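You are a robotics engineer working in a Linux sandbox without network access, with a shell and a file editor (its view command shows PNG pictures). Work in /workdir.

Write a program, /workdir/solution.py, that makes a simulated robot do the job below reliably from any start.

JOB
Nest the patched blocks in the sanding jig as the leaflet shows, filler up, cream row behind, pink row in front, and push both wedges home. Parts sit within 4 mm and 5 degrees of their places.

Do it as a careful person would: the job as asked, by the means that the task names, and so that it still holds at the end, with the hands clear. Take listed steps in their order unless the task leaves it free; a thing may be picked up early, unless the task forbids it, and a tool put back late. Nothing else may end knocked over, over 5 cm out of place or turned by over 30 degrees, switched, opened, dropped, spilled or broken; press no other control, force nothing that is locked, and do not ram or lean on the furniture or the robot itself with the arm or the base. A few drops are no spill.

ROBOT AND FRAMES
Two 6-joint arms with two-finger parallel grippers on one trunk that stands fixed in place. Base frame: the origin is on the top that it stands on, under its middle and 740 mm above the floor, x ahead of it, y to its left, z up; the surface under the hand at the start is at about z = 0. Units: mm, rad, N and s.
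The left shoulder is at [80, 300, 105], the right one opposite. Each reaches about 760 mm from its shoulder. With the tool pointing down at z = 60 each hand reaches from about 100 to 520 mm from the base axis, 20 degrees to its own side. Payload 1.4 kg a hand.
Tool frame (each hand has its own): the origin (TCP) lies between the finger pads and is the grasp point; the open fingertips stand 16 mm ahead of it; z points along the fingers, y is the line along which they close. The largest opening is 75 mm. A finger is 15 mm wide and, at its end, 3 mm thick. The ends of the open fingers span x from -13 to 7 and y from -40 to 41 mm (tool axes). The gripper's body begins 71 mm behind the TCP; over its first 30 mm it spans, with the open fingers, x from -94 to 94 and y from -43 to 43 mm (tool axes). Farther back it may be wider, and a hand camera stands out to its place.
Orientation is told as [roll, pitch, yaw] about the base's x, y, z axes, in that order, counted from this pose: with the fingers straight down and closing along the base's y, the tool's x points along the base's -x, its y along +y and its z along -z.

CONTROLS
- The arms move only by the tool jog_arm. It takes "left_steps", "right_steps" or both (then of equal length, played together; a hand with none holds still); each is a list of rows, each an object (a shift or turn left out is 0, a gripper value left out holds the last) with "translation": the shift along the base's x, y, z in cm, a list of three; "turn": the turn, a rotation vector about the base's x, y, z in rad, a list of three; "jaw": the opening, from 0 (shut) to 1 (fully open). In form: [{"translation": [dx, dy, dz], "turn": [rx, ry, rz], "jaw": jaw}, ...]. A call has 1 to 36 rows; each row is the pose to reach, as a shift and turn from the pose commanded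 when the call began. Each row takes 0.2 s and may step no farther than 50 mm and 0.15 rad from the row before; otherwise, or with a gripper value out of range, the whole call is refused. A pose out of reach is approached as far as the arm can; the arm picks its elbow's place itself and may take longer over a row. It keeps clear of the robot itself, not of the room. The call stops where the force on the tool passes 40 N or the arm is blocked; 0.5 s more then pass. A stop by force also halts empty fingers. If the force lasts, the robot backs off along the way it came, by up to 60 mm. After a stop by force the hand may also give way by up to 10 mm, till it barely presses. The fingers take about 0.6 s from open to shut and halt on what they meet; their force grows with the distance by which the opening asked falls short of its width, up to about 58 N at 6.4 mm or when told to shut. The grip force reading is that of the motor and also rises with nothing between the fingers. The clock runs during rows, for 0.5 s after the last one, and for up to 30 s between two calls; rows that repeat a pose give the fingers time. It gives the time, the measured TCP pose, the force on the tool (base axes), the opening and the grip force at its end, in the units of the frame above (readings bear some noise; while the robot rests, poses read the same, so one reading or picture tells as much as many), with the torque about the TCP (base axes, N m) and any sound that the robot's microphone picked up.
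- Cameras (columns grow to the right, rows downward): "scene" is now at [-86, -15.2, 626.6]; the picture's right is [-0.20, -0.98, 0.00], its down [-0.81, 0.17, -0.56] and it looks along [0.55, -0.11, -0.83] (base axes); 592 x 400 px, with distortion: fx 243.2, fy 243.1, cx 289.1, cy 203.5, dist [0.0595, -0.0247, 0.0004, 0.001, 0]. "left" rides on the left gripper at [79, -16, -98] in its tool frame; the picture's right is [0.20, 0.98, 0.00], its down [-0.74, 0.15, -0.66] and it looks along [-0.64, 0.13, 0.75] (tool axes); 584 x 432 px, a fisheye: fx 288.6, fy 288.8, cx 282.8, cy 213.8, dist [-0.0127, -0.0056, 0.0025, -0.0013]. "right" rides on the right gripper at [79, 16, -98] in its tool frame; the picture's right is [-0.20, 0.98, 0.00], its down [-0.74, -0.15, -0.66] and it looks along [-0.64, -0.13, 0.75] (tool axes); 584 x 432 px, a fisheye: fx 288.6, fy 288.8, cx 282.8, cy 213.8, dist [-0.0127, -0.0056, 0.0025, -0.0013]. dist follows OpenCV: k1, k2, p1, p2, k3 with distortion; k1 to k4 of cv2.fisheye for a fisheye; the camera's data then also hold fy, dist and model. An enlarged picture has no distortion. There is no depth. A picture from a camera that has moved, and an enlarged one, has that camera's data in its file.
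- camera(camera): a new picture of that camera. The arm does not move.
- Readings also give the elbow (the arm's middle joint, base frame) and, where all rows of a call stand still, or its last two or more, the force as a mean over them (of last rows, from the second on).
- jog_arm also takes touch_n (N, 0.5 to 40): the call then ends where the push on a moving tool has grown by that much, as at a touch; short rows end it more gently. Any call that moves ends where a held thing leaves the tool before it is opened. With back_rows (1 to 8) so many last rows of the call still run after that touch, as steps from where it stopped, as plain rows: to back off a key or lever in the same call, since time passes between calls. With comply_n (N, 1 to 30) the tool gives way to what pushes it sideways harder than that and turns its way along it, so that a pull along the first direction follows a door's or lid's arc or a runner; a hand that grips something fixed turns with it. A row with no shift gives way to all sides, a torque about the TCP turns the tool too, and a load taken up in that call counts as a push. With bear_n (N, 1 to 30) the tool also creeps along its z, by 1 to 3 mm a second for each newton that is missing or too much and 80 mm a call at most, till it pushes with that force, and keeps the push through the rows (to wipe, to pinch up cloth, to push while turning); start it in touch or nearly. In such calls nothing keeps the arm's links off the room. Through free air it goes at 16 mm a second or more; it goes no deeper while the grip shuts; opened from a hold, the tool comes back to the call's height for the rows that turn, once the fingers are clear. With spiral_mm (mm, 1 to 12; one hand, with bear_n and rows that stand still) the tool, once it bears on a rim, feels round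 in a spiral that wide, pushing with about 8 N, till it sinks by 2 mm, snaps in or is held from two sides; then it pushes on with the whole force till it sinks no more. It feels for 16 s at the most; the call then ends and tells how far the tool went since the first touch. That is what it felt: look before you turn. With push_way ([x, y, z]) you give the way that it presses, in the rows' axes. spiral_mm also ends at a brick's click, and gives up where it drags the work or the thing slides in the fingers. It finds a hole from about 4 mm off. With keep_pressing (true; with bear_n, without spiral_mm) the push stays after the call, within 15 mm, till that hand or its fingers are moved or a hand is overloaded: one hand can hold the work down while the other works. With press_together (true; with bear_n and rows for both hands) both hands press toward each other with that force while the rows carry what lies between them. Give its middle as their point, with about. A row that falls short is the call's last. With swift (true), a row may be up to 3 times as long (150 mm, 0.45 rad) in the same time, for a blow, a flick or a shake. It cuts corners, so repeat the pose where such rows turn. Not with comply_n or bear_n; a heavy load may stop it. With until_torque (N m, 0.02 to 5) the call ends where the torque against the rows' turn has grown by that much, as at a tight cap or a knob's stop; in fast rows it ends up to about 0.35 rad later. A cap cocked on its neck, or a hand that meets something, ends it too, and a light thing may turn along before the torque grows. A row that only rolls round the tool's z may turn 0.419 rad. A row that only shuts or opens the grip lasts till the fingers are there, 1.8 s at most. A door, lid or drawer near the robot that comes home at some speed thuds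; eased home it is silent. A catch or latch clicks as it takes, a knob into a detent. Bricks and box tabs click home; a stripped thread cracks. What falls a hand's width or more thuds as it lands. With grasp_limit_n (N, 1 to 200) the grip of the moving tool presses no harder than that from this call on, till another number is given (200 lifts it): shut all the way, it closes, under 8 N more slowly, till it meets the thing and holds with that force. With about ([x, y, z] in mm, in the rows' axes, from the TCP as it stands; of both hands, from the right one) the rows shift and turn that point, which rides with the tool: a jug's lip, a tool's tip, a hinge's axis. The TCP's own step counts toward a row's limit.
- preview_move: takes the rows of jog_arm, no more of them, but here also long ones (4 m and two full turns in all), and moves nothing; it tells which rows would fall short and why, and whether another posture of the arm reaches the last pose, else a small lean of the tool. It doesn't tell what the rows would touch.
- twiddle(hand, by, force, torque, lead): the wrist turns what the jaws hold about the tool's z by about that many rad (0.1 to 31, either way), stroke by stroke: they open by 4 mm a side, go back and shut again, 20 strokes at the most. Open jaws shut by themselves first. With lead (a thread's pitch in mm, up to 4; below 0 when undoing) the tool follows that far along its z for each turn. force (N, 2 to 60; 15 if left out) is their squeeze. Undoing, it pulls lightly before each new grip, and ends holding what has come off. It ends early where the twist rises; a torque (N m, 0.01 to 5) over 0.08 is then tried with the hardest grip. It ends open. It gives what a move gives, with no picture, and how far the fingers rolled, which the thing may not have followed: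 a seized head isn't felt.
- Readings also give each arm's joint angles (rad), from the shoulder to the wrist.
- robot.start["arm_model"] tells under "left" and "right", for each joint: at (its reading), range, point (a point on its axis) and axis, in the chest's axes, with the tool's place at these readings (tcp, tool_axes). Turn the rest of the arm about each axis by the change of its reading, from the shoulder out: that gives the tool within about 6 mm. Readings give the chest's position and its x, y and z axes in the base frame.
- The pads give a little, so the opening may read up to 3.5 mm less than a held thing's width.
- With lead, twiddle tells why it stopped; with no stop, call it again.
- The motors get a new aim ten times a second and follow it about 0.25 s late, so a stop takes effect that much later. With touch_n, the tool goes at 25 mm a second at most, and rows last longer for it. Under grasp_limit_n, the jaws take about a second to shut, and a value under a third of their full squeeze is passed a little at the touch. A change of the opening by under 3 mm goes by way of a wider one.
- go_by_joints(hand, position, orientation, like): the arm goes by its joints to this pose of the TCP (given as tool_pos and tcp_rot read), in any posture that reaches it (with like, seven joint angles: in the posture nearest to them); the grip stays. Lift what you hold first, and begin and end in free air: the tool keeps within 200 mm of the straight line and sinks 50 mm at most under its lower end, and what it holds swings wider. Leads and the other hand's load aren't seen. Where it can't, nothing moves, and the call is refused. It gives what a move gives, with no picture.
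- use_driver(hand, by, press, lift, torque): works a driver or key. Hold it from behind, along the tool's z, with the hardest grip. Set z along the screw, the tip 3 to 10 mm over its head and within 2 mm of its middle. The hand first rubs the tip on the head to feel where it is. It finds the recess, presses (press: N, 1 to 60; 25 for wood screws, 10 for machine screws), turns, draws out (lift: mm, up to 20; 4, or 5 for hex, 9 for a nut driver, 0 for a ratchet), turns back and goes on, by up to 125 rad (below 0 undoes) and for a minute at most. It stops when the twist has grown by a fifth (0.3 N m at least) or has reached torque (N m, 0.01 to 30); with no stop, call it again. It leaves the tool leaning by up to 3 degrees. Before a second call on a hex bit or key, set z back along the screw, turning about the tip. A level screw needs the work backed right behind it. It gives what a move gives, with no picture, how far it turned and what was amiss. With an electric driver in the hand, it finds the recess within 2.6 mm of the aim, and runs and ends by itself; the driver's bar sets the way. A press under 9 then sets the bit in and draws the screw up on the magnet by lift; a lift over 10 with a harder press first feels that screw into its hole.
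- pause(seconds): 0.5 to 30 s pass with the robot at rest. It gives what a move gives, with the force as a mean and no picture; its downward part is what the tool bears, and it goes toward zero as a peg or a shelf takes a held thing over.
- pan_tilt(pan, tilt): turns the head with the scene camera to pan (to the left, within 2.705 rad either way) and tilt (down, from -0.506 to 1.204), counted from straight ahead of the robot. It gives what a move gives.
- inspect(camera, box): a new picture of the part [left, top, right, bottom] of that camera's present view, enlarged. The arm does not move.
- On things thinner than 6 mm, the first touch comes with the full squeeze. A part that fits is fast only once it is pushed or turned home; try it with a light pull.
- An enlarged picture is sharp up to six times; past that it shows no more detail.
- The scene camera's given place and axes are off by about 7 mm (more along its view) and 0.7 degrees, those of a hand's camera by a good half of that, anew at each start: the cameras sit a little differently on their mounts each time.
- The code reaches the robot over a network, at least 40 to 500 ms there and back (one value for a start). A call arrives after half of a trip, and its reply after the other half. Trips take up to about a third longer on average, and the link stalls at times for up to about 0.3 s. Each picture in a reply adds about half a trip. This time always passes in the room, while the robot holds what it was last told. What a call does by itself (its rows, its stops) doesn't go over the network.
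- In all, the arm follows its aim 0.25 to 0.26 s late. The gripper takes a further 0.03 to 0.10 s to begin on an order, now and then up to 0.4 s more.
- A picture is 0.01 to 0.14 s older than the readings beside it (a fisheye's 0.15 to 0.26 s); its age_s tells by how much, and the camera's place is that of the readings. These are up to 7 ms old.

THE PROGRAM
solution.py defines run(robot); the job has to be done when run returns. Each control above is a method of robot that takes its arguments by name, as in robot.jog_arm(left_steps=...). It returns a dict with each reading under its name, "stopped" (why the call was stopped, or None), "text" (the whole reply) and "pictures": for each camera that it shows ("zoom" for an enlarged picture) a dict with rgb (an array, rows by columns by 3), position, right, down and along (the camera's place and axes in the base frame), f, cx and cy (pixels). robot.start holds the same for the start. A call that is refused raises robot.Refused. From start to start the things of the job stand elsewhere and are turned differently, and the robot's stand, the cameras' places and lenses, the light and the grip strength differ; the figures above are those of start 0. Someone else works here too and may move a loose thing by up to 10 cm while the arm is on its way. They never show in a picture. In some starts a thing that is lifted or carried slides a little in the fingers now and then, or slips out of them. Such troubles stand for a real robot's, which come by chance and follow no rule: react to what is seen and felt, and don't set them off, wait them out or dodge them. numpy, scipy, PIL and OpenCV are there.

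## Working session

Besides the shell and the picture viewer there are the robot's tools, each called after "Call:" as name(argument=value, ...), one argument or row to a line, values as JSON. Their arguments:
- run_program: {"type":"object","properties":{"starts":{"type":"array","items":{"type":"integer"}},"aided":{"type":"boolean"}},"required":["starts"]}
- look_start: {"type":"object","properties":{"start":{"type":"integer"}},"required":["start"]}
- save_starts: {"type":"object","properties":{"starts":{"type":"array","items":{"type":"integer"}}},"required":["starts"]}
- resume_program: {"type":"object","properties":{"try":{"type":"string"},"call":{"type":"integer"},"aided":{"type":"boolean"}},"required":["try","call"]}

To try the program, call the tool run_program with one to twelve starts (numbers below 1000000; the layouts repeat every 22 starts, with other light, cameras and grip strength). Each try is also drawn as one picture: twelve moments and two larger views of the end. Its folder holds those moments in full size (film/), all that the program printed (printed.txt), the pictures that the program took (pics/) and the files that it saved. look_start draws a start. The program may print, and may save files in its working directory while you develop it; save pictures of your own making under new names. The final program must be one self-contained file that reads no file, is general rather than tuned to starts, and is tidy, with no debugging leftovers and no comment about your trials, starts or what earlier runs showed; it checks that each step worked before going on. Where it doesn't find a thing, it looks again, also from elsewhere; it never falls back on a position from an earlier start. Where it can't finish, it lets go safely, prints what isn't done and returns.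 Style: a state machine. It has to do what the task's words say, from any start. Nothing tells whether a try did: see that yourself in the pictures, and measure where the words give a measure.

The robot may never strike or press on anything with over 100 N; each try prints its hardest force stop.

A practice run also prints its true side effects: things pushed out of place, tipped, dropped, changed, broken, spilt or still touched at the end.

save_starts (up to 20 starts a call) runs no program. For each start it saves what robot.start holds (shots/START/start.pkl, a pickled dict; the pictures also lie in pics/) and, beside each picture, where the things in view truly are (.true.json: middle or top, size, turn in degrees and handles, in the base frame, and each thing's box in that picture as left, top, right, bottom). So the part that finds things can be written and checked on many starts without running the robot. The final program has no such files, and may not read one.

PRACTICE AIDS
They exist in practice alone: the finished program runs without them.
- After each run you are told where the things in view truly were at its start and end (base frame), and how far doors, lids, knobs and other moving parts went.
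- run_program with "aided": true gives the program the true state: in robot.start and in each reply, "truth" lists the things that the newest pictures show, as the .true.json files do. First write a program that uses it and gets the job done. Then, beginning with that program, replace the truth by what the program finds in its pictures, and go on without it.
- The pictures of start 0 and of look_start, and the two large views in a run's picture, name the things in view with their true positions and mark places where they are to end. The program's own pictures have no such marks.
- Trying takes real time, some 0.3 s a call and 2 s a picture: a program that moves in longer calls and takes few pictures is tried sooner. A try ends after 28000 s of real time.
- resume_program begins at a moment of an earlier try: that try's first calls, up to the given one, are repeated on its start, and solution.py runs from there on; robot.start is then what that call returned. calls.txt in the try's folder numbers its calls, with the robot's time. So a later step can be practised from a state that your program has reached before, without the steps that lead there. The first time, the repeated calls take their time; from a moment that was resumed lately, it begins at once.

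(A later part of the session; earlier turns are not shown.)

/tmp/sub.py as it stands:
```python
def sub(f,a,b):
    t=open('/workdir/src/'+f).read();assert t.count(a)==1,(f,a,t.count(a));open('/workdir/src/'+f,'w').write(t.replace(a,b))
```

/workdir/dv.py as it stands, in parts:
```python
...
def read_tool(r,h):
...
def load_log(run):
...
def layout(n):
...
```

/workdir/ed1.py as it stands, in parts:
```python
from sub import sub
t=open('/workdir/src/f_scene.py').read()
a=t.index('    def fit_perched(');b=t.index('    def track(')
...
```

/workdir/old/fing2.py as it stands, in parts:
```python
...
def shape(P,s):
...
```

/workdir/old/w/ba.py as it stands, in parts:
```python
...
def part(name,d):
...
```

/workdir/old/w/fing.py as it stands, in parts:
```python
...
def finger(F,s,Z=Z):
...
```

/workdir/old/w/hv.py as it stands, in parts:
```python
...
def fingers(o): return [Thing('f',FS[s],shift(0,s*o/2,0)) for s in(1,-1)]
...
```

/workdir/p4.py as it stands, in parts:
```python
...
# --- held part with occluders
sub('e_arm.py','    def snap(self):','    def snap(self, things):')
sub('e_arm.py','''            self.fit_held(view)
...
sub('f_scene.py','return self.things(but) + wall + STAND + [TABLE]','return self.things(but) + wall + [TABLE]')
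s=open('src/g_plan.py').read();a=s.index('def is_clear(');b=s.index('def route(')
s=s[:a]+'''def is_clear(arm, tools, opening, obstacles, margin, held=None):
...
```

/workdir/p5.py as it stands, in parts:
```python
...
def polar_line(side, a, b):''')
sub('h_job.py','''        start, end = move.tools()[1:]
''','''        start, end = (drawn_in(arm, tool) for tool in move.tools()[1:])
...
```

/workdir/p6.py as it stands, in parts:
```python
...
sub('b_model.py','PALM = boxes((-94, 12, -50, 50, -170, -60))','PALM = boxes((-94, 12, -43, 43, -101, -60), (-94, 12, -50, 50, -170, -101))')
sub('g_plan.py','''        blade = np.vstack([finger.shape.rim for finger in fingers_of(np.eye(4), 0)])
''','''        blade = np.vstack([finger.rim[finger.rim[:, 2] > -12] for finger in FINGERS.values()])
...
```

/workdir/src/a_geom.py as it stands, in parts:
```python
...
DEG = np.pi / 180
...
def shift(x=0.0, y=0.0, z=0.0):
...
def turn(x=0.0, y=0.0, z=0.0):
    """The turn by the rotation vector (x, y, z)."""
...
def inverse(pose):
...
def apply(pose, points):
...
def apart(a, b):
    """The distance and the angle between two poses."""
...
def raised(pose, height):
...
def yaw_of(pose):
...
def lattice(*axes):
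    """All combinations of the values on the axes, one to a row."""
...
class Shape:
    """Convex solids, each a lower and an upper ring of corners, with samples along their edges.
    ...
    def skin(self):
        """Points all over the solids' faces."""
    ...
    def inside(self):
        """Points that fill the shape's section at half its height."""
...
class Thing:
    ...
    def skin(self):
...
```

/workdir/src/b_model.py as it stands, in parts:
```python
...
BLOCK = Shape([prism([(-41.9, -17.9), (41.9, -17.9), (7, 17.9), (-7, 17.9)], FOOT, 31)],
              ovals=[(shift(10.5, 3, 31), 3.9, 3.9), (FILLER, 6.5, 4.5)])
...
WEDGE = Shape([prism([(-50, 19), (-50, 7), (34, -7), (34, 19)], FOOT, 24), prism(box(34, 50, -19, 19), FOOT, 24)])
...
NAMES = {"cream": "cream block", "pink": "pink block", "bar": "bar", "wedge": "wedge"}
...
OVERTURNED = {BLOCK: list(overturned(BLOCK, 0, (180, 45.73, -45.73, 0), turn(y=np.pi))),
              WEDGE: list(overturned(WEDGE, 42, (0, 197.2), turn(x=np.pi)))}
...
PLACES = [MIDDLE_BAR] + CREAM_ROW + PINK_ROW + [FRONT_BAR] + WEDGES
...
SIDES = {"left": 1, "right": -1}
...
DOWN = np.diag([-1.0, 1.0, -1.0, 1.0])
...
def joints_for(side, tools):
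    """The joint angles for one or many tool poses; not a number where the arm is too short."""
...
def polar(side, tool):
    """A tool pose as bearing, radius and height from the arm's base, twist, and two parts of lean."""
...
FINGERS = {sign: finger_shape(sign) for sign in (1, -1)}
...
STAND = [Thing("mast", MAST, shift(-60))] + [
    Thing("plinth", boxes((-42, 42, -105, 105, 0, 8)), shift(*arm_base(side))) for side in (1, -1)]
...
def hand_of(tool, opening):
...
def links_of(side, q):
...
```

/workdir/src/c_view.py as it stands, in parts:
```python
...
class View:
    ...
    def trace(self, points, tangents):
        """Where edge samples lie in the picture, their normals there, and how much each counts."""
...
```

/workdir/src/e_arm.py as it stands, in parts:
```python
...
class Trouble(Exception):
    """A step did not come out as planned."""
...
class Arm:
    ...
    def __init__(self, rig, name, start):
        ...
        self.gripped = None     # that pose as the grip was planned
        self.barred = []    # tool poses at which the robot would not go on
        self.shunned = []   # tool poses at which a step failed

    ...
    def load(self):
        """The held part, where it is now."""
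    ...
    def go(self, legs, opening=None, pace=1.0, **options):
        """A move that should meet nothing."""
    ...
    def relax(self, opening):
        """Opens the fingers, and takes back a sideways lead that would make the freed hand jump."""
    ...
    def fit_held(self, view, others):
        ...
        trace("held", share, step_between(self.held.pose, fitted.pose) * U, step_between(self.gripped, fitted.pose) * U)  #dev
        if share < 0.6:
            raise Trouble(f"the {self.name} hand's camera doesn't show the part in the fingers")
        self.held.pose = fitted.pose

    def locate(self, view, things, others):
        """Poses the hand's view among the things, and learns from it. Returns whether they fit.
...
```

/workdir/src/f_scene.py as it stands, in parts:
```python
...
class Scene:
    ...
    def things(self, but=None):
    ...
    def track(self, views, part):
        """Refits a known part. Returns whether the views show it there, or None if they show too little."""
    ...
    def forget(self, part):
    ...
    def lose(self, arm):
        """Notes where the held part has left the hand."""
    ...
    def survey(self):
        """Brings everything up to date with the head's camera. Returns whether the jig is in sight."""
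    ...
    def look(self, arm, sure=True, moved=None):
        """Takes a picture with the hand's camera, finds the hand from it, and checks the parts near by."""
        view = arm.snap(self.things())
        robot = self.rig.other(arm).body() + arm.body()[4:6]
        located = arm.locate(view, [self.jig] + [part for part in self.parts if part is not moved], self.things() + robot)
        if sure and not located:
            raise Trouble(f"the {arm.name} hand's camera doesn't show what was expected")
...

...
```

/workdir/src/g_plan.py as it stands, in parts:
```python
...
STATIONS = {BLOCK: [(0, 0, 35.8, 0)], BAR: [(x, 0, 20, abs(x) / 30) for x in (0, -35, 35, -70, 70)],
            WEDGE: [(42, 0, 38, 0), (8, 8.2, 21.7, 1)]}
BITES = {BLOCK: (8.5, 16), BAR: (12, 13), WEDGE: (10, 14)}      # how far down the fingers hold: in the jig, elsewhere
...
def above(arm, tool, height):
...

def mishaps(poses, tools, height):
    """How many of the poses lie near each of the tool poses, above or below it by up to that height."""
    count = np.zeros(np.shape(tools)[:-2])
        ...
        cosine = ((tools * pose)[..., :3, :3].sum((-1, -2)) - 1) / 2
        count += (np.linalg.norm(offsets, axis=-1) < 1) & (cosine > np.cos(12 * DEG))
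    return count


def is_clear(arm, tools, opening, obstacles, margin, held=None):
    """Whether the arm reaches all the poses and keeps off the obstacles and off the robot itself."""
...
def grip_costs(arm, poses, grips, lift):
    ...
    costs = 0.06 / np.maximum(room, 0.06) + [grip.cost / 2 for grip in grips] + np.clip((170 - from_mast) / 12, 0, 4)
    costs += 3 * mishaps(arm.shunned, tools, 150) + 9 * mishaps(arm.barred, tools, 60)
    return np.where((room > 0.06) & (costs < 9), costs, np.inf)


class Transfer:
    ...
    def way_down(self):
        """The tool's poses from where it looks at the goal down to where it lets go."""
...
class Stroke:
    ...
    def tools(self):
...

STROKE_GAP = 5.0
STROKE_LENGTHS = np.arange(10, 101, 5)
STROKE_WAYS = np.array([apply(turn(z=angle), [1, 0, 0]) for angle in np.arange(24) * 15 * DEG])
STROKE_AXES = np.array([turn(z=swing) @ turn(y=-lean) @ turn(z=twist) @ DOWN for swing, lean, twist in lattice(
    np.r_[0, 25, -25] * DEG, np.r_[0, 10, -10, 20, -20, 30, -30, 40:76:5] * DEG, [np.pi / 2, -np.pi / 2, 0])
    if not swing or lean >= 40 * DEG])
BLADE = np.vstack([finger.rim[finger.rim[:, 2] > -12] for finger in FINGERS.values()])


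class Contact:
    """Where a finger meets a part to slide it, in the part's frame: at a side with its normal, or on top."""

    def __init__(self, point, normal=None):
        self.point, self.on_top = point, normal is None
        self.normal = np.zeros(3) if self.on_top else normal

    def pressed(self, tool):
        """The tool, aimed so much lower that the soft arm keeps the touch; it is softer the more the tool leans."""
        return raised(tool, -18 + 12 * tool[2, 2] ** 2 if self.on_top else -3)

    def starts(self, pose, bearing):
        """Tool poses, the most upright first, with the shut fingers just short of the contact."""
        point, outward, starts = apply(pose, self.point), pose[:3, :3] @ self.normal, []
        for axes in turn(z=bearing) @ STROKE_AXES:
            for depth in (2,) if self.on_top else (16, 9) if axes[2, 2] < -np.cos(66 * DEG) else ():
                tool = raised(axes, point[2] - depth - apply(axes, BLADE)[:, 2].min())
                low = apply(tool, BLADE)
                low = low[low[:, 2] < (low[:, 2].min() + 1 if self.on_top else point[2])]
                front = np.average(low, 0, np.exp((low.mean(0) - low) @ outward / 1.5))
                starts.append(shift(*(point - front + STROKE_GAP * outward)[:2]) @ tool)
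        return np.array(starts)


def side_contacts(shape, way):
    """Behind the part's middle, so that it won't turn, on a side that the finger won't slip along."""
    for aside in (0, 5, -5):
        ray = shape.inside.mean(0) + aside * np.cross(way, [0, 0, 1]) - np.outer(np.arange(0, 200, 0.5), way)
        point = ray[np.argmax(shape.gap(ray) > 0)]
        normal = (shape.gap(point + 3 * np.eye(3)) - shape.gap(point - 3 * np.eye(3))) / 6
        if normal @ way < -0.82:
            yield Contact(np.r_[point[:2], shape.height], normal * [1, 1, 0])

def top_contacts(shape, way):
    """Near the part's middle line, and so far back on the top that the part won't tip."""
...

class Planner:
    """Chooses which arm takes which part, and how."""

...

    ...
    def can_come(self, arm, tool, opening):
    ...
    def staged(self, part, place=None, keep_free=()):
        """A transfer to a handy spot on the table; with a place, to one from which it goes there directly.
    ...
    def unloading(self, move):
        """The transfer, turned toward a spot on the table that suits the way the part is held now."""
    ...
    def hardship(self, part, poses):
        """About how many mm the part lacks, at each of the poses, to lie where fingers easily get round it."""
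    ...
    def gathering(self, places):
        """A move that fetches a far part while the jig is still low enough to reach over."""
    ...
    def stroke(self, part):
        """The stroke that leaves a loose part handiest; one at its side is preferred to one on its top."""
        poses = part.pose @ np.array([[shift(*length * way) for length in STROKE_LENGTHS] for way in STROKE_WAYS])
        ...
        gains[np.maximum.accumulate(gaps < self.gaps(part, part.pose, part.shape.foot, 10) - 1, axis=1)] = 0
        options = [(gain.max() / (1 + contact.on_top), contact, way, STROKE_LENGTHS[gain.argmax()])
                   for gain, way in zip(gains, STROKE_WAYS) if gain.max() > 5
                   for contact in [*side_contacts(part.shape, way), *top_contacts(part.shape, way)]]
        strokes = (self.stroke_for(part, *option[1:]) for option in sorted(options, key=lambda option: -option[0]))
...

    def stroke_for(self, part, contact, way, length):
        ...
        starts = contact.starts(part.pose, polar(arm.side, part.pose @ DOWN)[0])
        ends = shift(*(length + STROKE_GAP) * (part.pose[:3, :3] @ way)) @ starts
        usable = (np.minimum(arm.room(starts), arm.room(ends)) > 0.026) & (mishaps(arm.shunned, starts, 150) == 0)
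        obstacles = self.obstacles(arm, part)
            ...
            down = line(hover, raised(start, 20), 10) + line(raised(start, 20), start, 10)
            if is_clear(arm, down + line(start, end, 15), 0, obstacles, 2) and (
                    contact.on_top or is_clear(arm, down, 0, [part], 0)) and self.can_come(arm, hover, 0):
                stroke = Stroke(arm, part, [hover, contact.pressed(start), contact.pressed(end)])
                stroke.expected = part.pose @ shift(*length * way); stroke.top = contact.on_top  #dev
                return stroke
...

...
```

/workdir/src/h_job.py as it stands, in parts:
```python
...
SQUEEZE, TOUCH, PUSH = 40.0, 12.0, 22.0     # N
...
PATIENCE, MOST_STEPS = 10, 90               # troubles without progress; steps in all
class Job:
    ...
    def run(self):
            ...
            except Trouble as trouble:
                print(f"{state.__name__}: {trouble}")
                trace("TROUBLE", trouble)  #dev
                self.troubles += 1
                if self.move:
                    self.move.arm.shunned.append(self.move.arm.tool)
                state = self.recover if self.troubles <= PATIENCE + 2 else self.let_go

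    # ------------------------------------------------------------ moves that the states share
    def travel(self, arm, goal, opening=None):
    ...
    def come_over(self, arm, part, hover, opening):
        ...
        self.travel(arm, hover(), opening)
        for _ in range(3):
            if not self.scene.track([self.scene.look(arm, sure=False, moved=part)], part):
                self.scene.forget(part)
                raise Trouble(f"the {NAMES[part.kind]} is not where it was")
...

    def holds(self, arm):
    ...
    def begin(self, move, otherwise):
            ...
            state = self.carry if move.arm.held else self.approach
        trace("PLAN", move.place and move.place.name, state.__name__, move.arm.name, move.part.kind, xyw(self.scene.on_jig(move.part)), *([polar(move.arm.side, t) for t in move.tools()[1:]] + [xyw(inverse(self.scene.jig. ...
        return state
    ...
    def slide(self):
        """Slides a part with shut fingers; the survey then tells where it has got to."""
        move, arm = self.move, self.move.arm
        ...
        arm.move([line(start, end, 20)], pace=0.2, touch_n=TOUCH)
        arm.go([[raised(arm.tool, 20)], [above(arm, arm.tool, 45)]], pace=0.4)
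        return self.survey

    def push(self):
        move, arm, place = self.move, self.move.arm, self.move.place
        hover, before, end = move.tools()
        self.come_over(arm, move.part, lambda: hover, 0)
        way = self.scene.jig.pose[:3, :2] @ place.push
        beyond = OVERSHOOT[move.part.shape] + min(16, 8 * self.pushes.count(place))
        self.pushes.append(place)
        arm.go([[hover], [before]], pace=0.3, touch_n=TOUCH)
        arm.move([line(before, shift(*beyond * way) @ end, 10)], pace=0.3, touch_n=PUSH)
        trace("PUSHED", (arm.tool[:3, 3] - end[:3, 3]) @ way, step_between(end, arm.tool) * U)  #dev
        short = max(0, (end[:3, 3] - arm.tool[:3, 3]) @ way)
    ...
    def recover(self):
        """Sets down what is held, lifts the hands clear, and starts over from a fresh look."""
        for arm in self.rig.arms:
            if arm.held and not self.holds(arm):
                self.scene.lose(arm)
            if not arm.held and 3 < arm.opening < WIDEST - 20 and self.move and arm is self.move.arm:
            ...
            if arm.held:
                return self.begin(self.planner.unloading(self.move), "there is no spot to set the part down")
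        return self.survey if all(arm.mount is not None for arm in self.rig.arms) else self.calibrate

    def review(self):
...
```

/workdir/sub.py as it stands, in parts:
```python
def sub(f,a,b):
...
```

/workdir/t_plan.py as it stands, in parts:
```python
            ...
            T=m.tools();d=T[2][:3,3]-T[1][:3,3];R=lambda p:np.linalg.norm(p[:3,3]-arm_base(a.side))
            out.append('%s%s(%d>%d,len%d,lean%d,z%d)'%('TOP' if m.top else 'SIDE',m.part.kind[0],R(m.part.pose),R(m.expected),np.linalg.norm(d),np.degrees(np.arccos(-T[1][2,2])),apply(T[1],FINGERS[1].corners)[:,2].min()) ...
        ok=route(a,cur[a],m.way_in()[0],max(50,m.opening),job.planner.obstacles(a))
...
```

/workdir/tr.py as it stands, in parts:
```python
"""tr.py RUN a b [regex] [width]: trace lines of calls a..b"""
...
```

```bash
cd /workdir && python3 - <<'E'
from sub import sub
t=open('src/g_plan.py').read()
a=t.index('STROKE_GAP = 5.0');b=t.index('class Planner')
t=t[:a]+'''STROKE_LENGTHS = np.arange(10, 101, 5)
STROKE_WAYS = np.array([apply(turn(z=angle), [1, 0, 0]) for angle in np.arange(24) * 15 * DEG])
STROKE_AXES = np.array([turn(z=swing) @ turn(y=-lean) @ turn(z=twist) @ DOWN for swing, lean, twist in lattice(
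    np.r_[0, 25, -25] * DEG, np.r_[0, 10, -10, 20, -20, 30, -30, 40:76:5] * DEG, [np.pi / 2, -np.pi / 2, 0])
    if not swing or lean >= 40 * DEG])
BLADE = np.vstack([finger.rim[finger.rim[:, 2] > -12] for finger in FINGERS.values()])


class TopContact:
    """A point on a part's top (in its frame), on which a finger bears to drag it along. It may well slip."""

    trust, gap, depths = 0.1, 0.0, (0.3,)

    def __init__(self, point, normal):
        self.point, self.normal = point, normal

    @classmethod
    def all_for(cls, shape, way):
        spots = shape.inside[(shape.gap(shape.inside) < -5) & (np.abs(shape.inside[:, 0]) < 45)]
        return cls.steady(shape, way, spots, 0 * spots)

    @classmethod
    def steady(cls, shape, way, spots, normals):
        """Of the spots at which the part will neither spin nor tip, the most central and the foremost."""
        spots = spots * [1, 1, 0] + [0, 0, shape.height]
        aside = np.abs(np.cross(spots - shape.inside.mean(0), way)[:, 2])
        fit = np.flatnonzero((aside < 16) & (shape.gap(spots + 20 * way - [0, 0, 5]) < 0))
        chosen = (fit[aside[fit].argmin()], fit[(spots[fit] @ way).argmax()]) if len(fit) else ()
        return [cls(spots[k], normals[k]) for k in chosen]

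    def suits(self, pointing, outward):
        return True

    def pressed(self, tool):
        """The tool, aimed so much lower that the soft arm keeps the touch; it is softer the more the tool leans."""
        return raised(tool, -18 + 12 * tool[2, 2] ** 2)

    def starts(self, pose, bearing):
        """Tool poses, the most upright first, with the shut fingers just short of the contact."""
        point, outward, starts = apply(pose, self.point), pose[:3, :3] @ self.normal, []
        for axes, depth in product(turn(z=bearing) @ STROKE_AXES, self.depths):
            if self.suits(axes[:3, 2], outward):
                tool = raised(axes, point[2] - depth - apply(axes, BLADE)[:, 2].min())
                low = apply(tool, BLADE)
                low = low[low[:, 2] < point[2]]
                front = np.average(low, 0, np.exp((low.mean(0) - low) @ outward / 1.5))
                starts.append(shift(*(point - front + self.gap * outward)[:2]) @ tool)
        return np.reshape(starts, (-1, 4, 4))


class EdgeContact(TopContact):
    """A point on a part's far edge, on which a leaning finger bears with its tip just beyond it."""

    trust, gap = 0.7, 2.5

    @classmethod
    def all_for(cls, shape, way):
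        behind = (shape.weights == 1) & (shape.sides[:, 1] @ way < -0.5)
        return cls.steady(shape, way, shape.points[behind], shape.sides[behind, 1])

    def suits(self, pointing, outward):
        return pointing @ outward > 0.4


class SideContact(TopContact):
    """A point on a part's side, behind its middle, at which a finger pushes."""

    trust, gap, depths = 1.0, 5.0, (16, 9)

    @classmethod
    def all_for(cls, shape, way):
        for aside in (0, 5, -5):
            ray = shape.inside.mean(0) + aside * np.cross(way, [0, 0, 1]) - np.outer(np.arange(0, 200, 0.5), way)
            point = ray[np.argmax(shape.gap(ray) > 0)]
            normal = (shape.gap(point + 3 * np.eye(3)) - shape.gap(point - 3 * np.eye(3))) / 6
            if normal @ way < -0.82:
                yield cls(np.r_[point[:2], shape.height], normal * [1, 1, 0])

    def suits(self, pointing, outward):
        return pointing[2] < -np.cos(66 * DEG)

    def pressed(self, tool):
        return raised(tool, -3)


'''+t[b:]
open('src/g_plan.py','w').write(t)
sub('g_plan.py','''        """The stroke that leaves a loose part handiest; one at its side is preferred to one on its top."""''','''        """The stroke that is likeliest to leave a loose part handier."""''')
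sub('g_plan.py','''        options = [(gain.max() / (1 + contact.on_top), contact, way, STROKE_LENGTHS[gain.argmax()])
                   for gain, way in zip(gains, STROKE_WAYS) if gain.max() > 5
                   for contact in [*side_contacts(part.shape, way), *top_contacts(part.shape, way)]]''','''        options = [(gain.max() * contact.trust, contact, way, STROKE_LENGTHS[gain.argmax()])
                   for gain, way in zip(gains, STROKE_WAYS) if gain.max() > 5
                   for kind in (SideContact, EdgeContact, TopContact) for contact in kind.all_for(part.shape, way)]''')
sub('g_plan.py','(length + STROKE_GAP)','(length + contact.gap)')
sub('g_plan.py','(mishaps(arm.shunned, starts, 150) == 0)','(mishaps(arm.shunned, starts, 150) < 2)')
sub('g_plan.py','''obstacles, 2) and (
                    contact.on_top or is_clear(arm, down, 0, [part], 0)) and self.can_come(arm, hover, 0):''','''obstacles, 2) and is_clear(
                    arm, down, 0, [part], -1) and self.can_come(arm, hover, 0):''')
sub('g_plan.py','stroke.top = contact.on_top','stroke.top = type(contact).__name__[:-7]')
sub('h_job.py','''        arm.go([[raised(arm.tool, 20)], [above(arm, arm.tool, 45)]], pace=0.4)
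        return self.survey
''','''        arm.go([[raised(arm.tool, 20)], [above(arm, arm.tool, 45)]], pace=0.4)
        return self.follow

    def follow(self):
        """Surveys the bench, and checks that the slid part has left its spot."""
        move, state = self.move, self.survey()
        start, end = move.tools()[1:]
        if any(apart(part.pose, move.part.pose)[0] < apart(start, end)[0] / 5 for part in self.scene.parts):
            self.note_trouble(f"the {NAMES[move.part.kind]} didn't follow the fingers", move.arm, start)
        else:
            self.troubles = 0
        return state
''')
sub('h_job.py','''        """Slides a part with shut fingers; the survey then tells where it has got to."""''','''        """Slides a part with shut fingers."""''')
sub('h_job.py','''                print(f"{state.__name__}: {trouble}")
                trace("TROUBLE", trouble)  #dev
                self.troubles += 1
                if self.move:
                    self.move.arm.shunned.append(self.move.arm.tool)
                state = self.recover if self.troubles <= PATIENCE + 2 else self.let_go
''','''                arm = self.move and self.move.arm
                self.note_trouble(trouble, arm, arm and arm.tool)
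                state = self.recover if self.troubles <= PATIENCE + 2 else self.let_go

    def note_trouble(self, trouble, arm=None, tool=None):
        """Tells of a step that failed, and makes the arm shun the pose at which it did."""
        print(f"trouble: {trouble}")
        trace("TROUBLE", trouble)  #dev
        self.troubles += 1
        if arm:
            arm.shunned.append(tool)
''')
sub('h_job.py','''        for _ in range(3):
            if not self.scene.track([self.scene.look(arm, sure=False, moved=part)], part):
                self.scene.forget(part)''','''        seen = False
        for _ in range(3):
            found = self.scene.track([self.scene.look(arm, sure=False, moved=part)], part)
            seen = seen if found is None else found
            if not seen:
                self.scene.forget(part)''')
sub('f_scene.py','''        located = arm.locate(view, [self.jig] + [part for part in self.parts if part is not moved], self.things() + robot)
''','''        marks = [self.jig] + [part for part in self.parts if part is not moved]
        located = arm.locate(view, marks, self.things() + robot) or bool(moved) and arm.locate(
            view, marks + [moved], self.things() + robot)
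''')
sub('f_scene.py','''        """Takes a picture with the hand's camera, finds the hand from it, and checks the parts near by."""''','''        """Takes a picture with the hand's camera, finds the hand from it, and checks the parts near by.

        A part that may have moved serves to find the hand only if the other things don't.
        """''')
E
sed -i "s/'TOP' if m.top else 'SIDE'/m.top/" t_plan.py; sed -i 's/trace("PLAN", move.place and move.place.name, state.__name__,/trace("PLAN", move.place and move.place.name, getattr(move, "top", state.__name__),/' src/h_job.py
(timeout 560 python3 t_plan.py 15 19 > /tmp/a.txt 2>&1 & timeout 560 python3 t_plan.py 16 10 11 > /tmp/b.txt 2>&1; wait); cat /tmp/a.txt /tmp/b.txt
```

```text
15 84 19 SpL-45 Sidep(583>489,len104,lean29,z12) Sidec(595>517,len104,lean30,z11) SpL-15 Sidec(673>573,len104,lean50,z19) ScL-30 Edgew(703>619,len102,lean50,z12) ScL-20 Sidew(619>541,len105,lean40,z4) SwL15 Edgep(724>624,len102,lean59,z15) Sidep(624>525,len105,lean40,z12) bL5 cL25 cL-40~5 cR-10 cL25 ScL-5 cL20 cL-35 pR-10 pL-5 pL-25 pL-25 pL5 Sidep(221>236,len65,lean30,z20) pL0 bL0~5 pushl wL5 pushl SwR0 wR-5 pushl
19 66 4 SpR-10 SpR-40 ScR-20 Sidep(627>538,len105,lean40,z11) Sidew(673>605,len104,lean45,z11) SpR-25 Sidew(605>531,len85,lean30,z13) SwR-30 Edgec(718>618,len102,lean59,z15) Sidec(618>518,len104,lean40,z12) bR10 cL-10 ScL0 cL-15 ScR0 cR35 cR30 ScR-10 cR30 ScR-20 cL-25 pR10 pR10 pR0 pL-15 pR0 SpL25 pR10 bR0 pushr wL-35 pushr wR-15 pushr
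16 91 6 ScL-15 Sidep(618>519,len104,lean40,z12) SpL-30 Sidec(629>544,len104,lean40,z12) Edgew(680>635,len77,lean50,z10) Sidew(635>609,len104,lean40,z13) Sidew(609>599,len104,lean29,z5) SpL-5 SpL-25 Edgec(705>605,len102,lean55,z16) ScL-40 Topp(775>740,len100,lean70,z9) Edgep(740>671,len102,lean65,z17) SpL-10 Sidep(671>573,len104,lean50,z11) SpL-40 bL10 cL35 ScL-5 cL30 ScR25 cR-10 cR-20 ScR-5 cL25 Sidec(544>477,len89,lean19,z12) ScL-10 cL25 pR-10 pR-20 pL-30 pL10 pL15 pL5 bL-5 pushl wR-30 pushl wR-5 pushl
10 32 12 bR5 cL-15 cR-20 cR0 cR5 cR-10 cL-30 pR30 pR-5 pL-10 pL-10 pR-5 Sidep(136>236,len104,lean10,z19) SpL0 pR-5 bR-5 pushr wL-15 pushr wR-10 pushr
11 38 25 bL0 cL0 cL-5 cL-35 cL-10 cL-5 cL-5 pL-25 pL-10 pL-25 pL0 pL0 pL0 Sideb(169>256,len105,lean0,z0) bL0 pushl wL-15 pushl wR-15 pushl
```

```bash
cd /workdir && grep -nE "TROUBLE" runs/019_start32/trace.txt | cut -c1-90; c=$(grep -m1 "TROUBLE" runs/019_start32/trace.txt | sed -E 's/\[([0-9]+)\].*/\1/'); python3 tr.py 019_start32 $((c-8)) $c "locate|send|PLAN|TROUBLE|track" 200; for c in $(grep "doesn't reach" runs/019_start32/trace.txt | sed -E 's/\[([0-9]+)\].*/\1/'); do python3 tr.py 019_start32 $((c-8)) $c "send|PLAN|TROUBLE" 220; done; python3 - <<'E'
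from dv import *
L=load_log('runs/019_start32')
for k,l in enumerate(L):
    t=l[2].get('text','')
    if 'out of reach' in t: print(k,[x for x in t.split('\n') if 'reach' in x],l[2]['right_joint angles'])
E
```

```text
103:[60] TROUBLE the cream block is not between the fingers
364:[179] TROUBLE the cream block is not where it was
806:[342] TROUBLE the right arm doesn't reach
840:[358] TROUBLE the right arm doesn't reach
875:[375] TROUBLE the right arm doesn't reach
913:[395] TROUBLE the right arm was stopped: stopped in row 9 (right hand): the held thing
[52] send right 36 33.30 {} None [ 1.38 -1.59 -0.29 0.04 -0.09 0.26] [-0.4, -1.0, -0.4] 33.30
[53] send right 2 33.30 {} None [ 1.06 -2.04 0.15 0.02 -0.15 0.32] [-0.4, -0.9, -0.3] 33.30
[54] send left 36 51.80 {} None [-0.04 -0.1 -0.63 -0.04 0.34 0.11] [3.0, 0.4, 1.2] 51.90
[55] send left 4 51.80 {} None [-0.35 1.71 0.66 -0.22 0.19 0.38] [-0.3, 0.1, 1.5] 51.90
[56] locate left 0.99 302.63 [ 1.43 1.96 -0.16 0.61 -0.19 0.29] exp [4.27 2.63 1.73] left [0.96 0.5 0.31 0.17 0.17 0.06]
[56] track cream [-118.54 422.86 -109.91] [-0.37 0.1 -0.05] 1.00 79.20
[57] send left 5 51.80 {} None [0.39 1.25 1.53 0.14 0.11 0.07] [-0.7, -0.5, 1.3] 51.90
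[58] send left 5 None {'touch_n': 12.0} None [-0.65 0.72 1.2 0.12 0.06 -0.12] [-0.4, 0.3, 1.3] 51.90
[59] send left 3 0 {'grasp_limit_n': 40.0} None [-0.55 0.72 -0.1 0.21 -0.04 -0.25] [0.5, 0.0, 4.2] 35.20
[60] send left 8 None {} None [-0.14 0.99 -1.71 0.21 -0.03 -0.02] [-0.9, -1.1, -1.5] 28.10
[60] TROUBLE the cream block is not between the fingers
[334] send right 2 None {} None [-1.84 -0.86 -0.71 -0.12 0.09 0.13] [2.2, 0.7, 0.6] 35.20
[335] send right 10 None {'touch_n': 12.0} None [-2.08 -0.81 1.49 -0.1 0.11 -0.04] [-0.9, -0.3, 0.5] 35.20
[337] send right 3 48.80 {} None [-1.25 -0.71 0.59 -0.1 0.16 -0.08] [0.3, -0.2, -0.7] 49.10
[338] send right 5 None {} None [-0.47 -1.09 -0.98 -0.06 -0.05 -0.08] [1.9, 0.2, -0.7] 49.10
[339] PLAN front bar approach right bar [-387.94 79.35 94.24] [-113. 0. 90.] 36 [ 1.48 285.95 24.45 0.15 -0. -0.09] [ 0.59 361.49 42.45 0.97 0. -0.09]
[340] send right 31 50 {} None [ 0.01 -1.1 2.19 0.09 -0.31 -0.5 ] [0.5, -0.9, 1.5] 49.10
[342] send right 5 36 {} None [ 1.82 -3.29 22.02 -0.04 -0.07 -0.46] [0.7, -0.2, 1.8] 36.30
[342] TROUBLE the right arm doesn't reach
[354] PLAN front bar approach right bar [-387.95 79.35 94.24] [-113. 0. 90.] 36 [ 1.48 283.01 25.05 0.15 -0. -0.35] [ 0.59 359.81 43.05 0.97 0. -0.35]
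[355] send right 36 50 {} None [ 0.33 -0.89 0.02 -0.19 -0.25 0.04] [0.2, 0.0, 1.2] 49.80
[356] send right 3 50 {} None [ 0.56 0.58 -0.37 -0.18 -0.25 0.16] [-1.2, -0.4, 1.3] 49.80
[358] send right 5 36 {} None [ 1.39 -0.22 16.98 -0.11 -0.16 0.04] [0.7, -0.9, 0.6] 36.00
[358] TROUBLE the right arm doesn't reach
[371] PLAN front bar approach right bar [-387.95 79.35 94.24] [-113. 0. 90.] 36 [ 1.48 289.06 24.63 0.15 -0. 0.17] [ 0.6 363.29 42.63 0.96 0. 0.17]
[372] send right 36 50 {} None [-1.14 0.62 1.93 0.04 0.3 -0.21] [-0.2, 3.1, 0.5] 50.10
[373] send right 3 50 {} None [-0.68 0.63 1.45 0.23 0.3 -0.19] [-0.3, 0.2, 0.2] 50.10
[375] send right 5 36 {} None [ 0.21 0.29 24.83 0.09 0.23 -0.09] [1.2, -0.7, 1.5] 36.00
[375] TROUBLE the right arm doesn't reach
342 ["right hand out of reach, approached as far as the arm can: row 2 (row 2: the arm would meet the robot's body; short by 9.0 mm and 0.0 rad)"] [1.504, 0.157, 0.0, 1.871, 0.974, 1.52, -0.11]
358 ["right hand out of reach, approached as far as the arm can: row 2 (row 2: the arm would meet the robot's body; short by 6.0 mm and 0.0 rad)"] [1.478, -0.082, 0.0, 2.147, 0.679, 1.475, -0.131]
375 ["right hand out of reach, approached as far as the arm can: row 2 (row 2: the arm would meet the robot's body; short by 12.0 mm and 0.0 rad)"] [1.522, 0.407, 0.0, 1.59, 1.267, 1.546, -0.098]
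```

```bash
cd /workdir && python3 tr.py 019_start32 376 420 "PLAN|TROUBLE" 220; python3 - <<'E'
from dv import *
for run in sorted(glob.glob('runs/01[5-9]_*')):
  if not os.path.exists(run+'/log.pkl'): continue
  L=pickle.load(open(run+'/log.pkl','rb'))
  for k,l in enumerate(L):
    r=l[2];t=r.get('text','')
    if "robot's body" in t or 'itself' in t:
        h='left' if 'left_steps' in l[1] else 'right';T=read_tool(r,h)
        th=hand_of(T,r[h+'_opening'])+links_of(SIDES[h],joints_for(SIDES[h],T))[1:]
        print(run[5:],k,h,T[:3,3].round(),polar(SIDES[h],T)[3:].round(2),[round(STAND[0].gap(x.skin()).min()) for x in th],[x for x in t.split('\n') if 'reach' in x][0][-70:])
L=pickle.load(open('runs/019_start32/log.pkl','rb'))
for k in range(386,412):
    r=L[k][2]
    if 'right_tool_pos' in r:
        T=read_tool(r,'right');th=hand_of(T,r['right_opening'])+links_of(-1,joints_for(-1,T))[1:]
        print(k,T[:3,3].round(),polar(-1,T)[3:].round(2),[round(STAND[0].gap(x.skin()).min()) for x in th])
E
grep -hE "TROUBLE" runs/01[5-9]_*/trace.txt | sed -E 's/^\[[0-9]+\] //; s/(left|right)/X/g; s/(cream|pink)/C/g; s/row [0-9]+/row/; s/[0-9]+ from//' | cut -c1-100 | sort | uniq -c | sort -rn
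```

```text
[388] PLAN front bar approach right bar [-387.94 79.34 94.24] [-113. 0. 90.] 36 [ 1.45 247.57 24.99 0.18 -0. -0.44] [ 0.5 340.87 42.99 1.06 0. -0.44]
[395] TROUBLE the right arm was stopped: stopped in row 9 (right hand): the held thing left the tool; the commanded pose is now the measured one
[406] PLAN front bar approach right bar [-389.93 77.73 93.71] [-113. 0. 90.] 36 [ 1.44 213.06 24.98 0.18 -0. -0.26] [ 0.41 325.94 42.98 1.15 0. -0.26]
015_start10 307 right [76. -5. 67.] [ 0.1   0.03 -0.14] [28, 87, 24, 34, 131, 32, 33]  2: the arm would meet the robot's body; short by 10.0 mm and 0.0 rad)
015_start10 322 right [ 78. -35.  55.] [ 0.12  0.03 -0.15] [30, 89, 26, 36, 163, 34, 34] w 3: the arm would meet the robot's body; short by 6.0 mm and 0.0 rad)
015_start10 337 right [75. 32. 66.] [0.09 0.04 0.03] [27, 86, 24, 33, 51, 24, 32]  2: the arm would meet the robot's body; short by 10.0 mm and 0.0 rad)
016_start16 663 left [130. 124.  59.] [-0.15 -0.04 -0.31] [141, 74, 78, 79, 162, 85, 84] w 3: the arm would meet the robot's body; short by 3.0 mm and 0.0 rad)
016_start16 678 left [129. 124.  61.] [-0.12 -0.03 -0.31] [140, 73, 77, 78, 162, 84, 83] w 3: the arm would meet the robot's body; short by 7.0 mm and 0.0 rad)
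016_start16 693 left [128. 124.  60.] [-0.12 -0.04 -0.31] [139, 72, 77, 78, 162, 84, 82] w 3: the arm would meet the robot's body; short by 4.0 mm and 0.0 rad)
016_start9 115 left [144. 250.  50.] [-0.96 -0.    0.28] [161, 111, 95, 155, 164, 103, 101] w 2: the arm would meet the robot's body; short by 6.0 mm and 0.0 rad)
017_start19 485 right [52. 62. 64.] [ 0.81  0.07 -0.82] [11, 51, 12, 65, 138, 55, 68] w 2: the arm would meet the robot's body; short by 6.0 mm and 0.0 rad)
019_start32 342 right [76. -3. 68.] [ 0.1   0.03 -0.15] [28, 87, 24, 34, 130, 32, 33] w 2: the arm would meet the robot's body; short by 9.0 mm and 0.0 rad)
019_start32 358 right [77. -5. 67.] [ 0.12  0.04 -0.41] [30, 88, 27, 37, 176, 37, 35] w 2: the arm would meet the robot's body; short by 6.0 mm and 0.0 rad)
019_start32 375 right [75. -1. 68.] [0.1  0.04 0.12] [26, 86, 23, 32, 62, 25, 32]  2: the arm would meet the robot's body; short by 12.0 mm and 0.0 rad)
389 [ 82. -41. 100.] [ 0.13  0.03 -0.5 ] [28, 100, 33, 41, 169, 45, 43]
390 [ 82. -41.  76.] [ 0.13  0.04 -0.5 ] [28, 100, 33, 42, 169, 45, 43]
392 [ 81. -41.  50.] [ 0.13  0.04 -0.49] [32, 92, 32, 41, 170, 44, 43]
393 [ 80. -42.  32.] [ 0.13  0.04 -0.49] [30, 91, 31, 36, 170, 44, 42]
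394 [ 80. -41.  32.] [ 0.13  0.04 -0.49] [38, 83, 31, 36, 170, 44, 42]
395 [ 81. -40.  75.] [ 0.13  0.04 -0.5 ] [51, 74, 32, 41, 169, 44, 42]
396 [ 82. -38. 115.] [ 0.14  0.04 -0.5 ] [53, 74, 32, 41, 169, 45, 43]
397 [-192. -542.  138.] [-0.03  0.02 -0.23] [461, 441, 402, 358, 195, 239, 402]
407 [ 80. -76. 100.] [ 0.13  0.04 -0.32] [26, 98, 29, 52, 170, 42, 41]
408 [ 80. -77.  75.] [ 0.13  0.04 -0.32] [26, 98, 29, 52, 170, 42, 41]
410 [ 80. -76.  49.] [ 0.13  0.04 -0.31] [31, 91, 30, 51, 170, 43, 40]
411 [ 79. -76.  30.] [ 0.13  0.04 -0.32] [29, 90, 29, 44, 171, 42, 41]
     40 TROUBLE no part in sight can be brought to be the C block  the X
     31 TROUBLE the C block is not where it was
     25 TROUBLE no part in sight can be brought to be the front bar
     17 TROUBLE the X arm was stopped: stopped in row (X hand): the held thing X the tool; the commanded pos
     15 TROUBLE there is no spot to set the part down
     13 TROUBLE the X arm has no free way
     13 TROUBLE the X arm doesn't reach
     12 TROUBLE the middle bar doesn't go in
     11 TROUBLE something lies under the C block
     10 TROUBLE the X arm is held back
     10 TROUBLE no part in sight can be brought to be the X wedge
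      6 TROUBLE the hand doesn't get over the bar
      5 TROUBLE the front bar is not home
      3 TROUBLE the fingers don't get down beside the C block
      3 TROUBLE the bar is not where it was
      3 TROUBLE the bar doesn't lie where it was put
      3 TROUBLE the X hand's camera doesn't show the part in the fingers
      3 TROUBLE the C block doesn't lie where it was put
      2 TROUBLE the C block is not between the fingers
      2 TROUBLE the C block has slid too far in the fingers
      1 TROUBLE the wedge is not where it was
      1 TROUBLE the hand doesn't get over the C block
      1 TROUBLE the front bar doesn't go in
      1 TROUBLE the bar has slid too far in the fingers
      1 TROUBLE the C block  the X doesn't go in
```

```bash
cd /workdir && python3 - <<'E'
from sub import sub
sub('g_plan.py','''def mishaps(poses, tools, height):
    """How many of the poses lie near each of the tool poses, above or below it by up to that height."""''','''def mishaps(poses, tools, height, angle=12 * DEG):
    """How many of the poses lie near each of the tool poses, within that height and that angle."""''')
sub('g_plan.py','(cosine > np.cos(12 * DEG))','(cosine > np.cos(angle))')
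sub('g_plan.py','''    costs += 3 * mishaps(arm.shunned, tools, 150) + 9 * mishaps(arm.barred, tools, 60)
''','''    costs += 3 * mishaps(arm.shunned, tools, 150) + 7 * mishaps(arm.barred, tools, 60)
    costs += 2.5 * mishaps(arm.barred, tools, 60, np.pi / 2)
''')
sub('e_arm.py','''        self.barred = []    #''','''        self.askew = False  # whether the camera has failed to show that part
        self.barred = []    #''')
sub('e_arm.py','''        if share < 0.6:
            raise Trouble(f"the {self.name} hand's camera doesn't show the part''','''        self.askew = share < 0.6
        if self.askew:
            raise Trouble(f"the {self.name} hand's camera doesn't show the part''')
sub('h_job.py','''        """Sets down what is held, lifts the hands clear, and starts over from a fresh look."""
        for arm in self.rig.arms:
            if arm.held and not self.holds(arm):
''','''        """Lifts the hands clear, sets down what is held, and starts over from a fresh look."""
        for arm in self.rig.arms:
            if arm.held and arm.opening < 8:
''')
sub('h_job.py','''                return self.begin(self.planner.unloading(self.move), "there is no spot to set the part down")
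        return self.survey if all(arm.mount is not None for arm in self.rig.arms) else self.calibrate
''','''                state = self.begin(self.planner.unloading(self.move), "there is no spot to set the part down")
                return self.shed if arm.askew or not self.holds(arm) else state
        return self.survey if all(arm.mount is not None for arm in self.rig.arms) else self.calibrate

    def shed(self):
        """Lowers a part that hangs askew in the fingers till it rests on the table."""
        move, arm = self.move, self.move.arm
        hover, tool = move.way_down()
        self.travel(arm, above(arm, hover, 35))
        arm.move([[hover], [tool]], pace=0.3, touch_n=TOUCH)
        self.scene.lose(arm)
        arm.relax(move.release + 8)
        arm.go([[above(arm, arm.tool, 50)]], pace=0.3)
        return self.survey
''')
E
cat > src/z_tip.py <<'E'
class Test(Job):
    todo = None
    def choose(self):
        scene = self.scene
        self.steps += 1
        if self.troubles > 6 or self.steps > 24: return None
        if abs(yaw_of(scene.jig.pose)) > 0.4:
            self.move = None
            move = self.planner.gathering(PLACES)
            return move and self.begin(move, "")
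        if self.todo is None:
            k = int(round(scene.jig.pose[1, 3] / 50)) % 3
            self.todo = [[(BLOCK, 0), (WEDGE, 0)], [(BLOCK, np.pi), (WEDGE, np.pi)], [(BLOCK, 0), "again"]][k]
            print("TODO", k)
        self.move = None
        fallen = [part for part in scene.parts if not part.shape.is_upright]
        print("parts", len(scene.parts), [OVERTURNED[p.shape.upright].index(p.shape) for p in fallen])
        if fallen and self.todo[:1] != ["again"]:
            return self.begin(self.planner.staged(fallen[0]), "no righting")
        if not self.todo: return None
        what = self.todo.pop(0)
        if what == "again":
            if not fallen: return None
            part, frame = fallen[0], turn(z=np.pi)
            parts = [part]
        else:
            parts = sorted([p for p in scene.parts if p.shape is what[0]], key=lambda p: self.planner.hardship(p, p.pose))
            frame = shift(42 * (what[0] is WEDGE)) @ turn(z=what[1])
        for part in parts:
            old, back = part.shape, inverse(frame)
            fake = Shape([apply(back, s) for s in old.solids], upright=old.upright, ovals=[(back @ m, a, b) for m, a, b in old.ovals])
            STATIONS[fake], BITES[fake] = [(0, 0, 2 * fake.high[1], 0)], (11, 11)
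            pose = part.pose
            part.shape, part.pose = fake, pose @ frame
            move = self.planner.staged(part)
            if move: return self.begin(move, "")
            part.shape, part.pose = old, pose
        return self.choose

def run(robot):
    Test(robot).run()
E
python3 build.py dev z_tip && rm -rf old/src_020 && cp -r src old/src_020 && cat > t_x.py <<'E'
from dv import *
import h_job
exec(open('src/z_tip.py').read())
for n in (0,2,8,9,4,3):
    job=layout(n);job.__class__=Test;print(n);print(job.choose())
E
python3 t_x.py 2>&1 | cut -c1-220
```

```text
2516 lines
0
TODO 2
parts 16 []
[-1] PLAN None approach left pink [-67.91 271.06  97.  ] [-109.47  497.75 -150.  ] 51.80 [ -0.18 356.58  36.78  -1.28  -0.    -0.17] [  0.56 347.16  33.89   0.05  -1.05  -0.11]
<bound method Job.approach of <__main__.Test object at 0x7f05abbf1fd0>>
2
TODO 0
parts 16 []
[-1] PLAN None approach left cream [-117.16 -250.85  -94.03] [-415.52  482.25   30.  ] 51.80 [ -0.93 477.89  36.78  -0.72  -0.    -0.17] [  1.56 318.28  33.89  -1.14   1.05  -0.11]
<bound method Job.approach of <__main__.Test object at 0x7f05995b1450>>
8
TODO 0
parts 16 []
[-1] PLAN None approach right cream [-137.91 -241.98  -68.05] [ -77.75 -494.47  -60.  ] 51.80 [  0.69 350.25  36.    -1.87   0.     0.  ] [ -0.15 307.31  33.5   -0.9    1.05   0.  ]
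<bound method Job.approach of <__main__.Test object at 0x7f05995b1a90>>
9
TODO 1
parts 16 []
[-1] PLAN None approach right cream [-133.12 -268.75  114.96] [ -74.48 -462.75  -30.  ] 51.80 [  0.3  315.06  36.45   1.72  -0.    -0.09] [ -0.35 364.52  33.73  -0.22   1.05  -0.05]
<bound method Job.approach of <__main__.Test object at 0x7f05a97396e0>>
4
TODO 1
parts 16 []
[-1] PLAN None approach right cream [-316.4  -392.45  -83.04] [-323.95 -385.    -90.  ] 51.80 [ -1.3  335.2   36.45  -0.15  -0.    -0.09] [ -1.42 319.59  33.73  -0.21   1.05  -0.05]
<bound method Job.approach of <__main__.Test object at 0x7f05995e8510>>
3
TODO 1
parts 16 []
[-1] PLAN None approach left cream [-130.23  429.2   -61.99] [-148.95  420.    -90.  ] 51.80 [  0.6  347.32  36.     1.45   0.     0.  ] [  0.67 301.34  33.5    0.89  -1.05  -0.  ]
<bound method Job.approach of <__main__.Test object at 0x7f0599bb5b50>>
```

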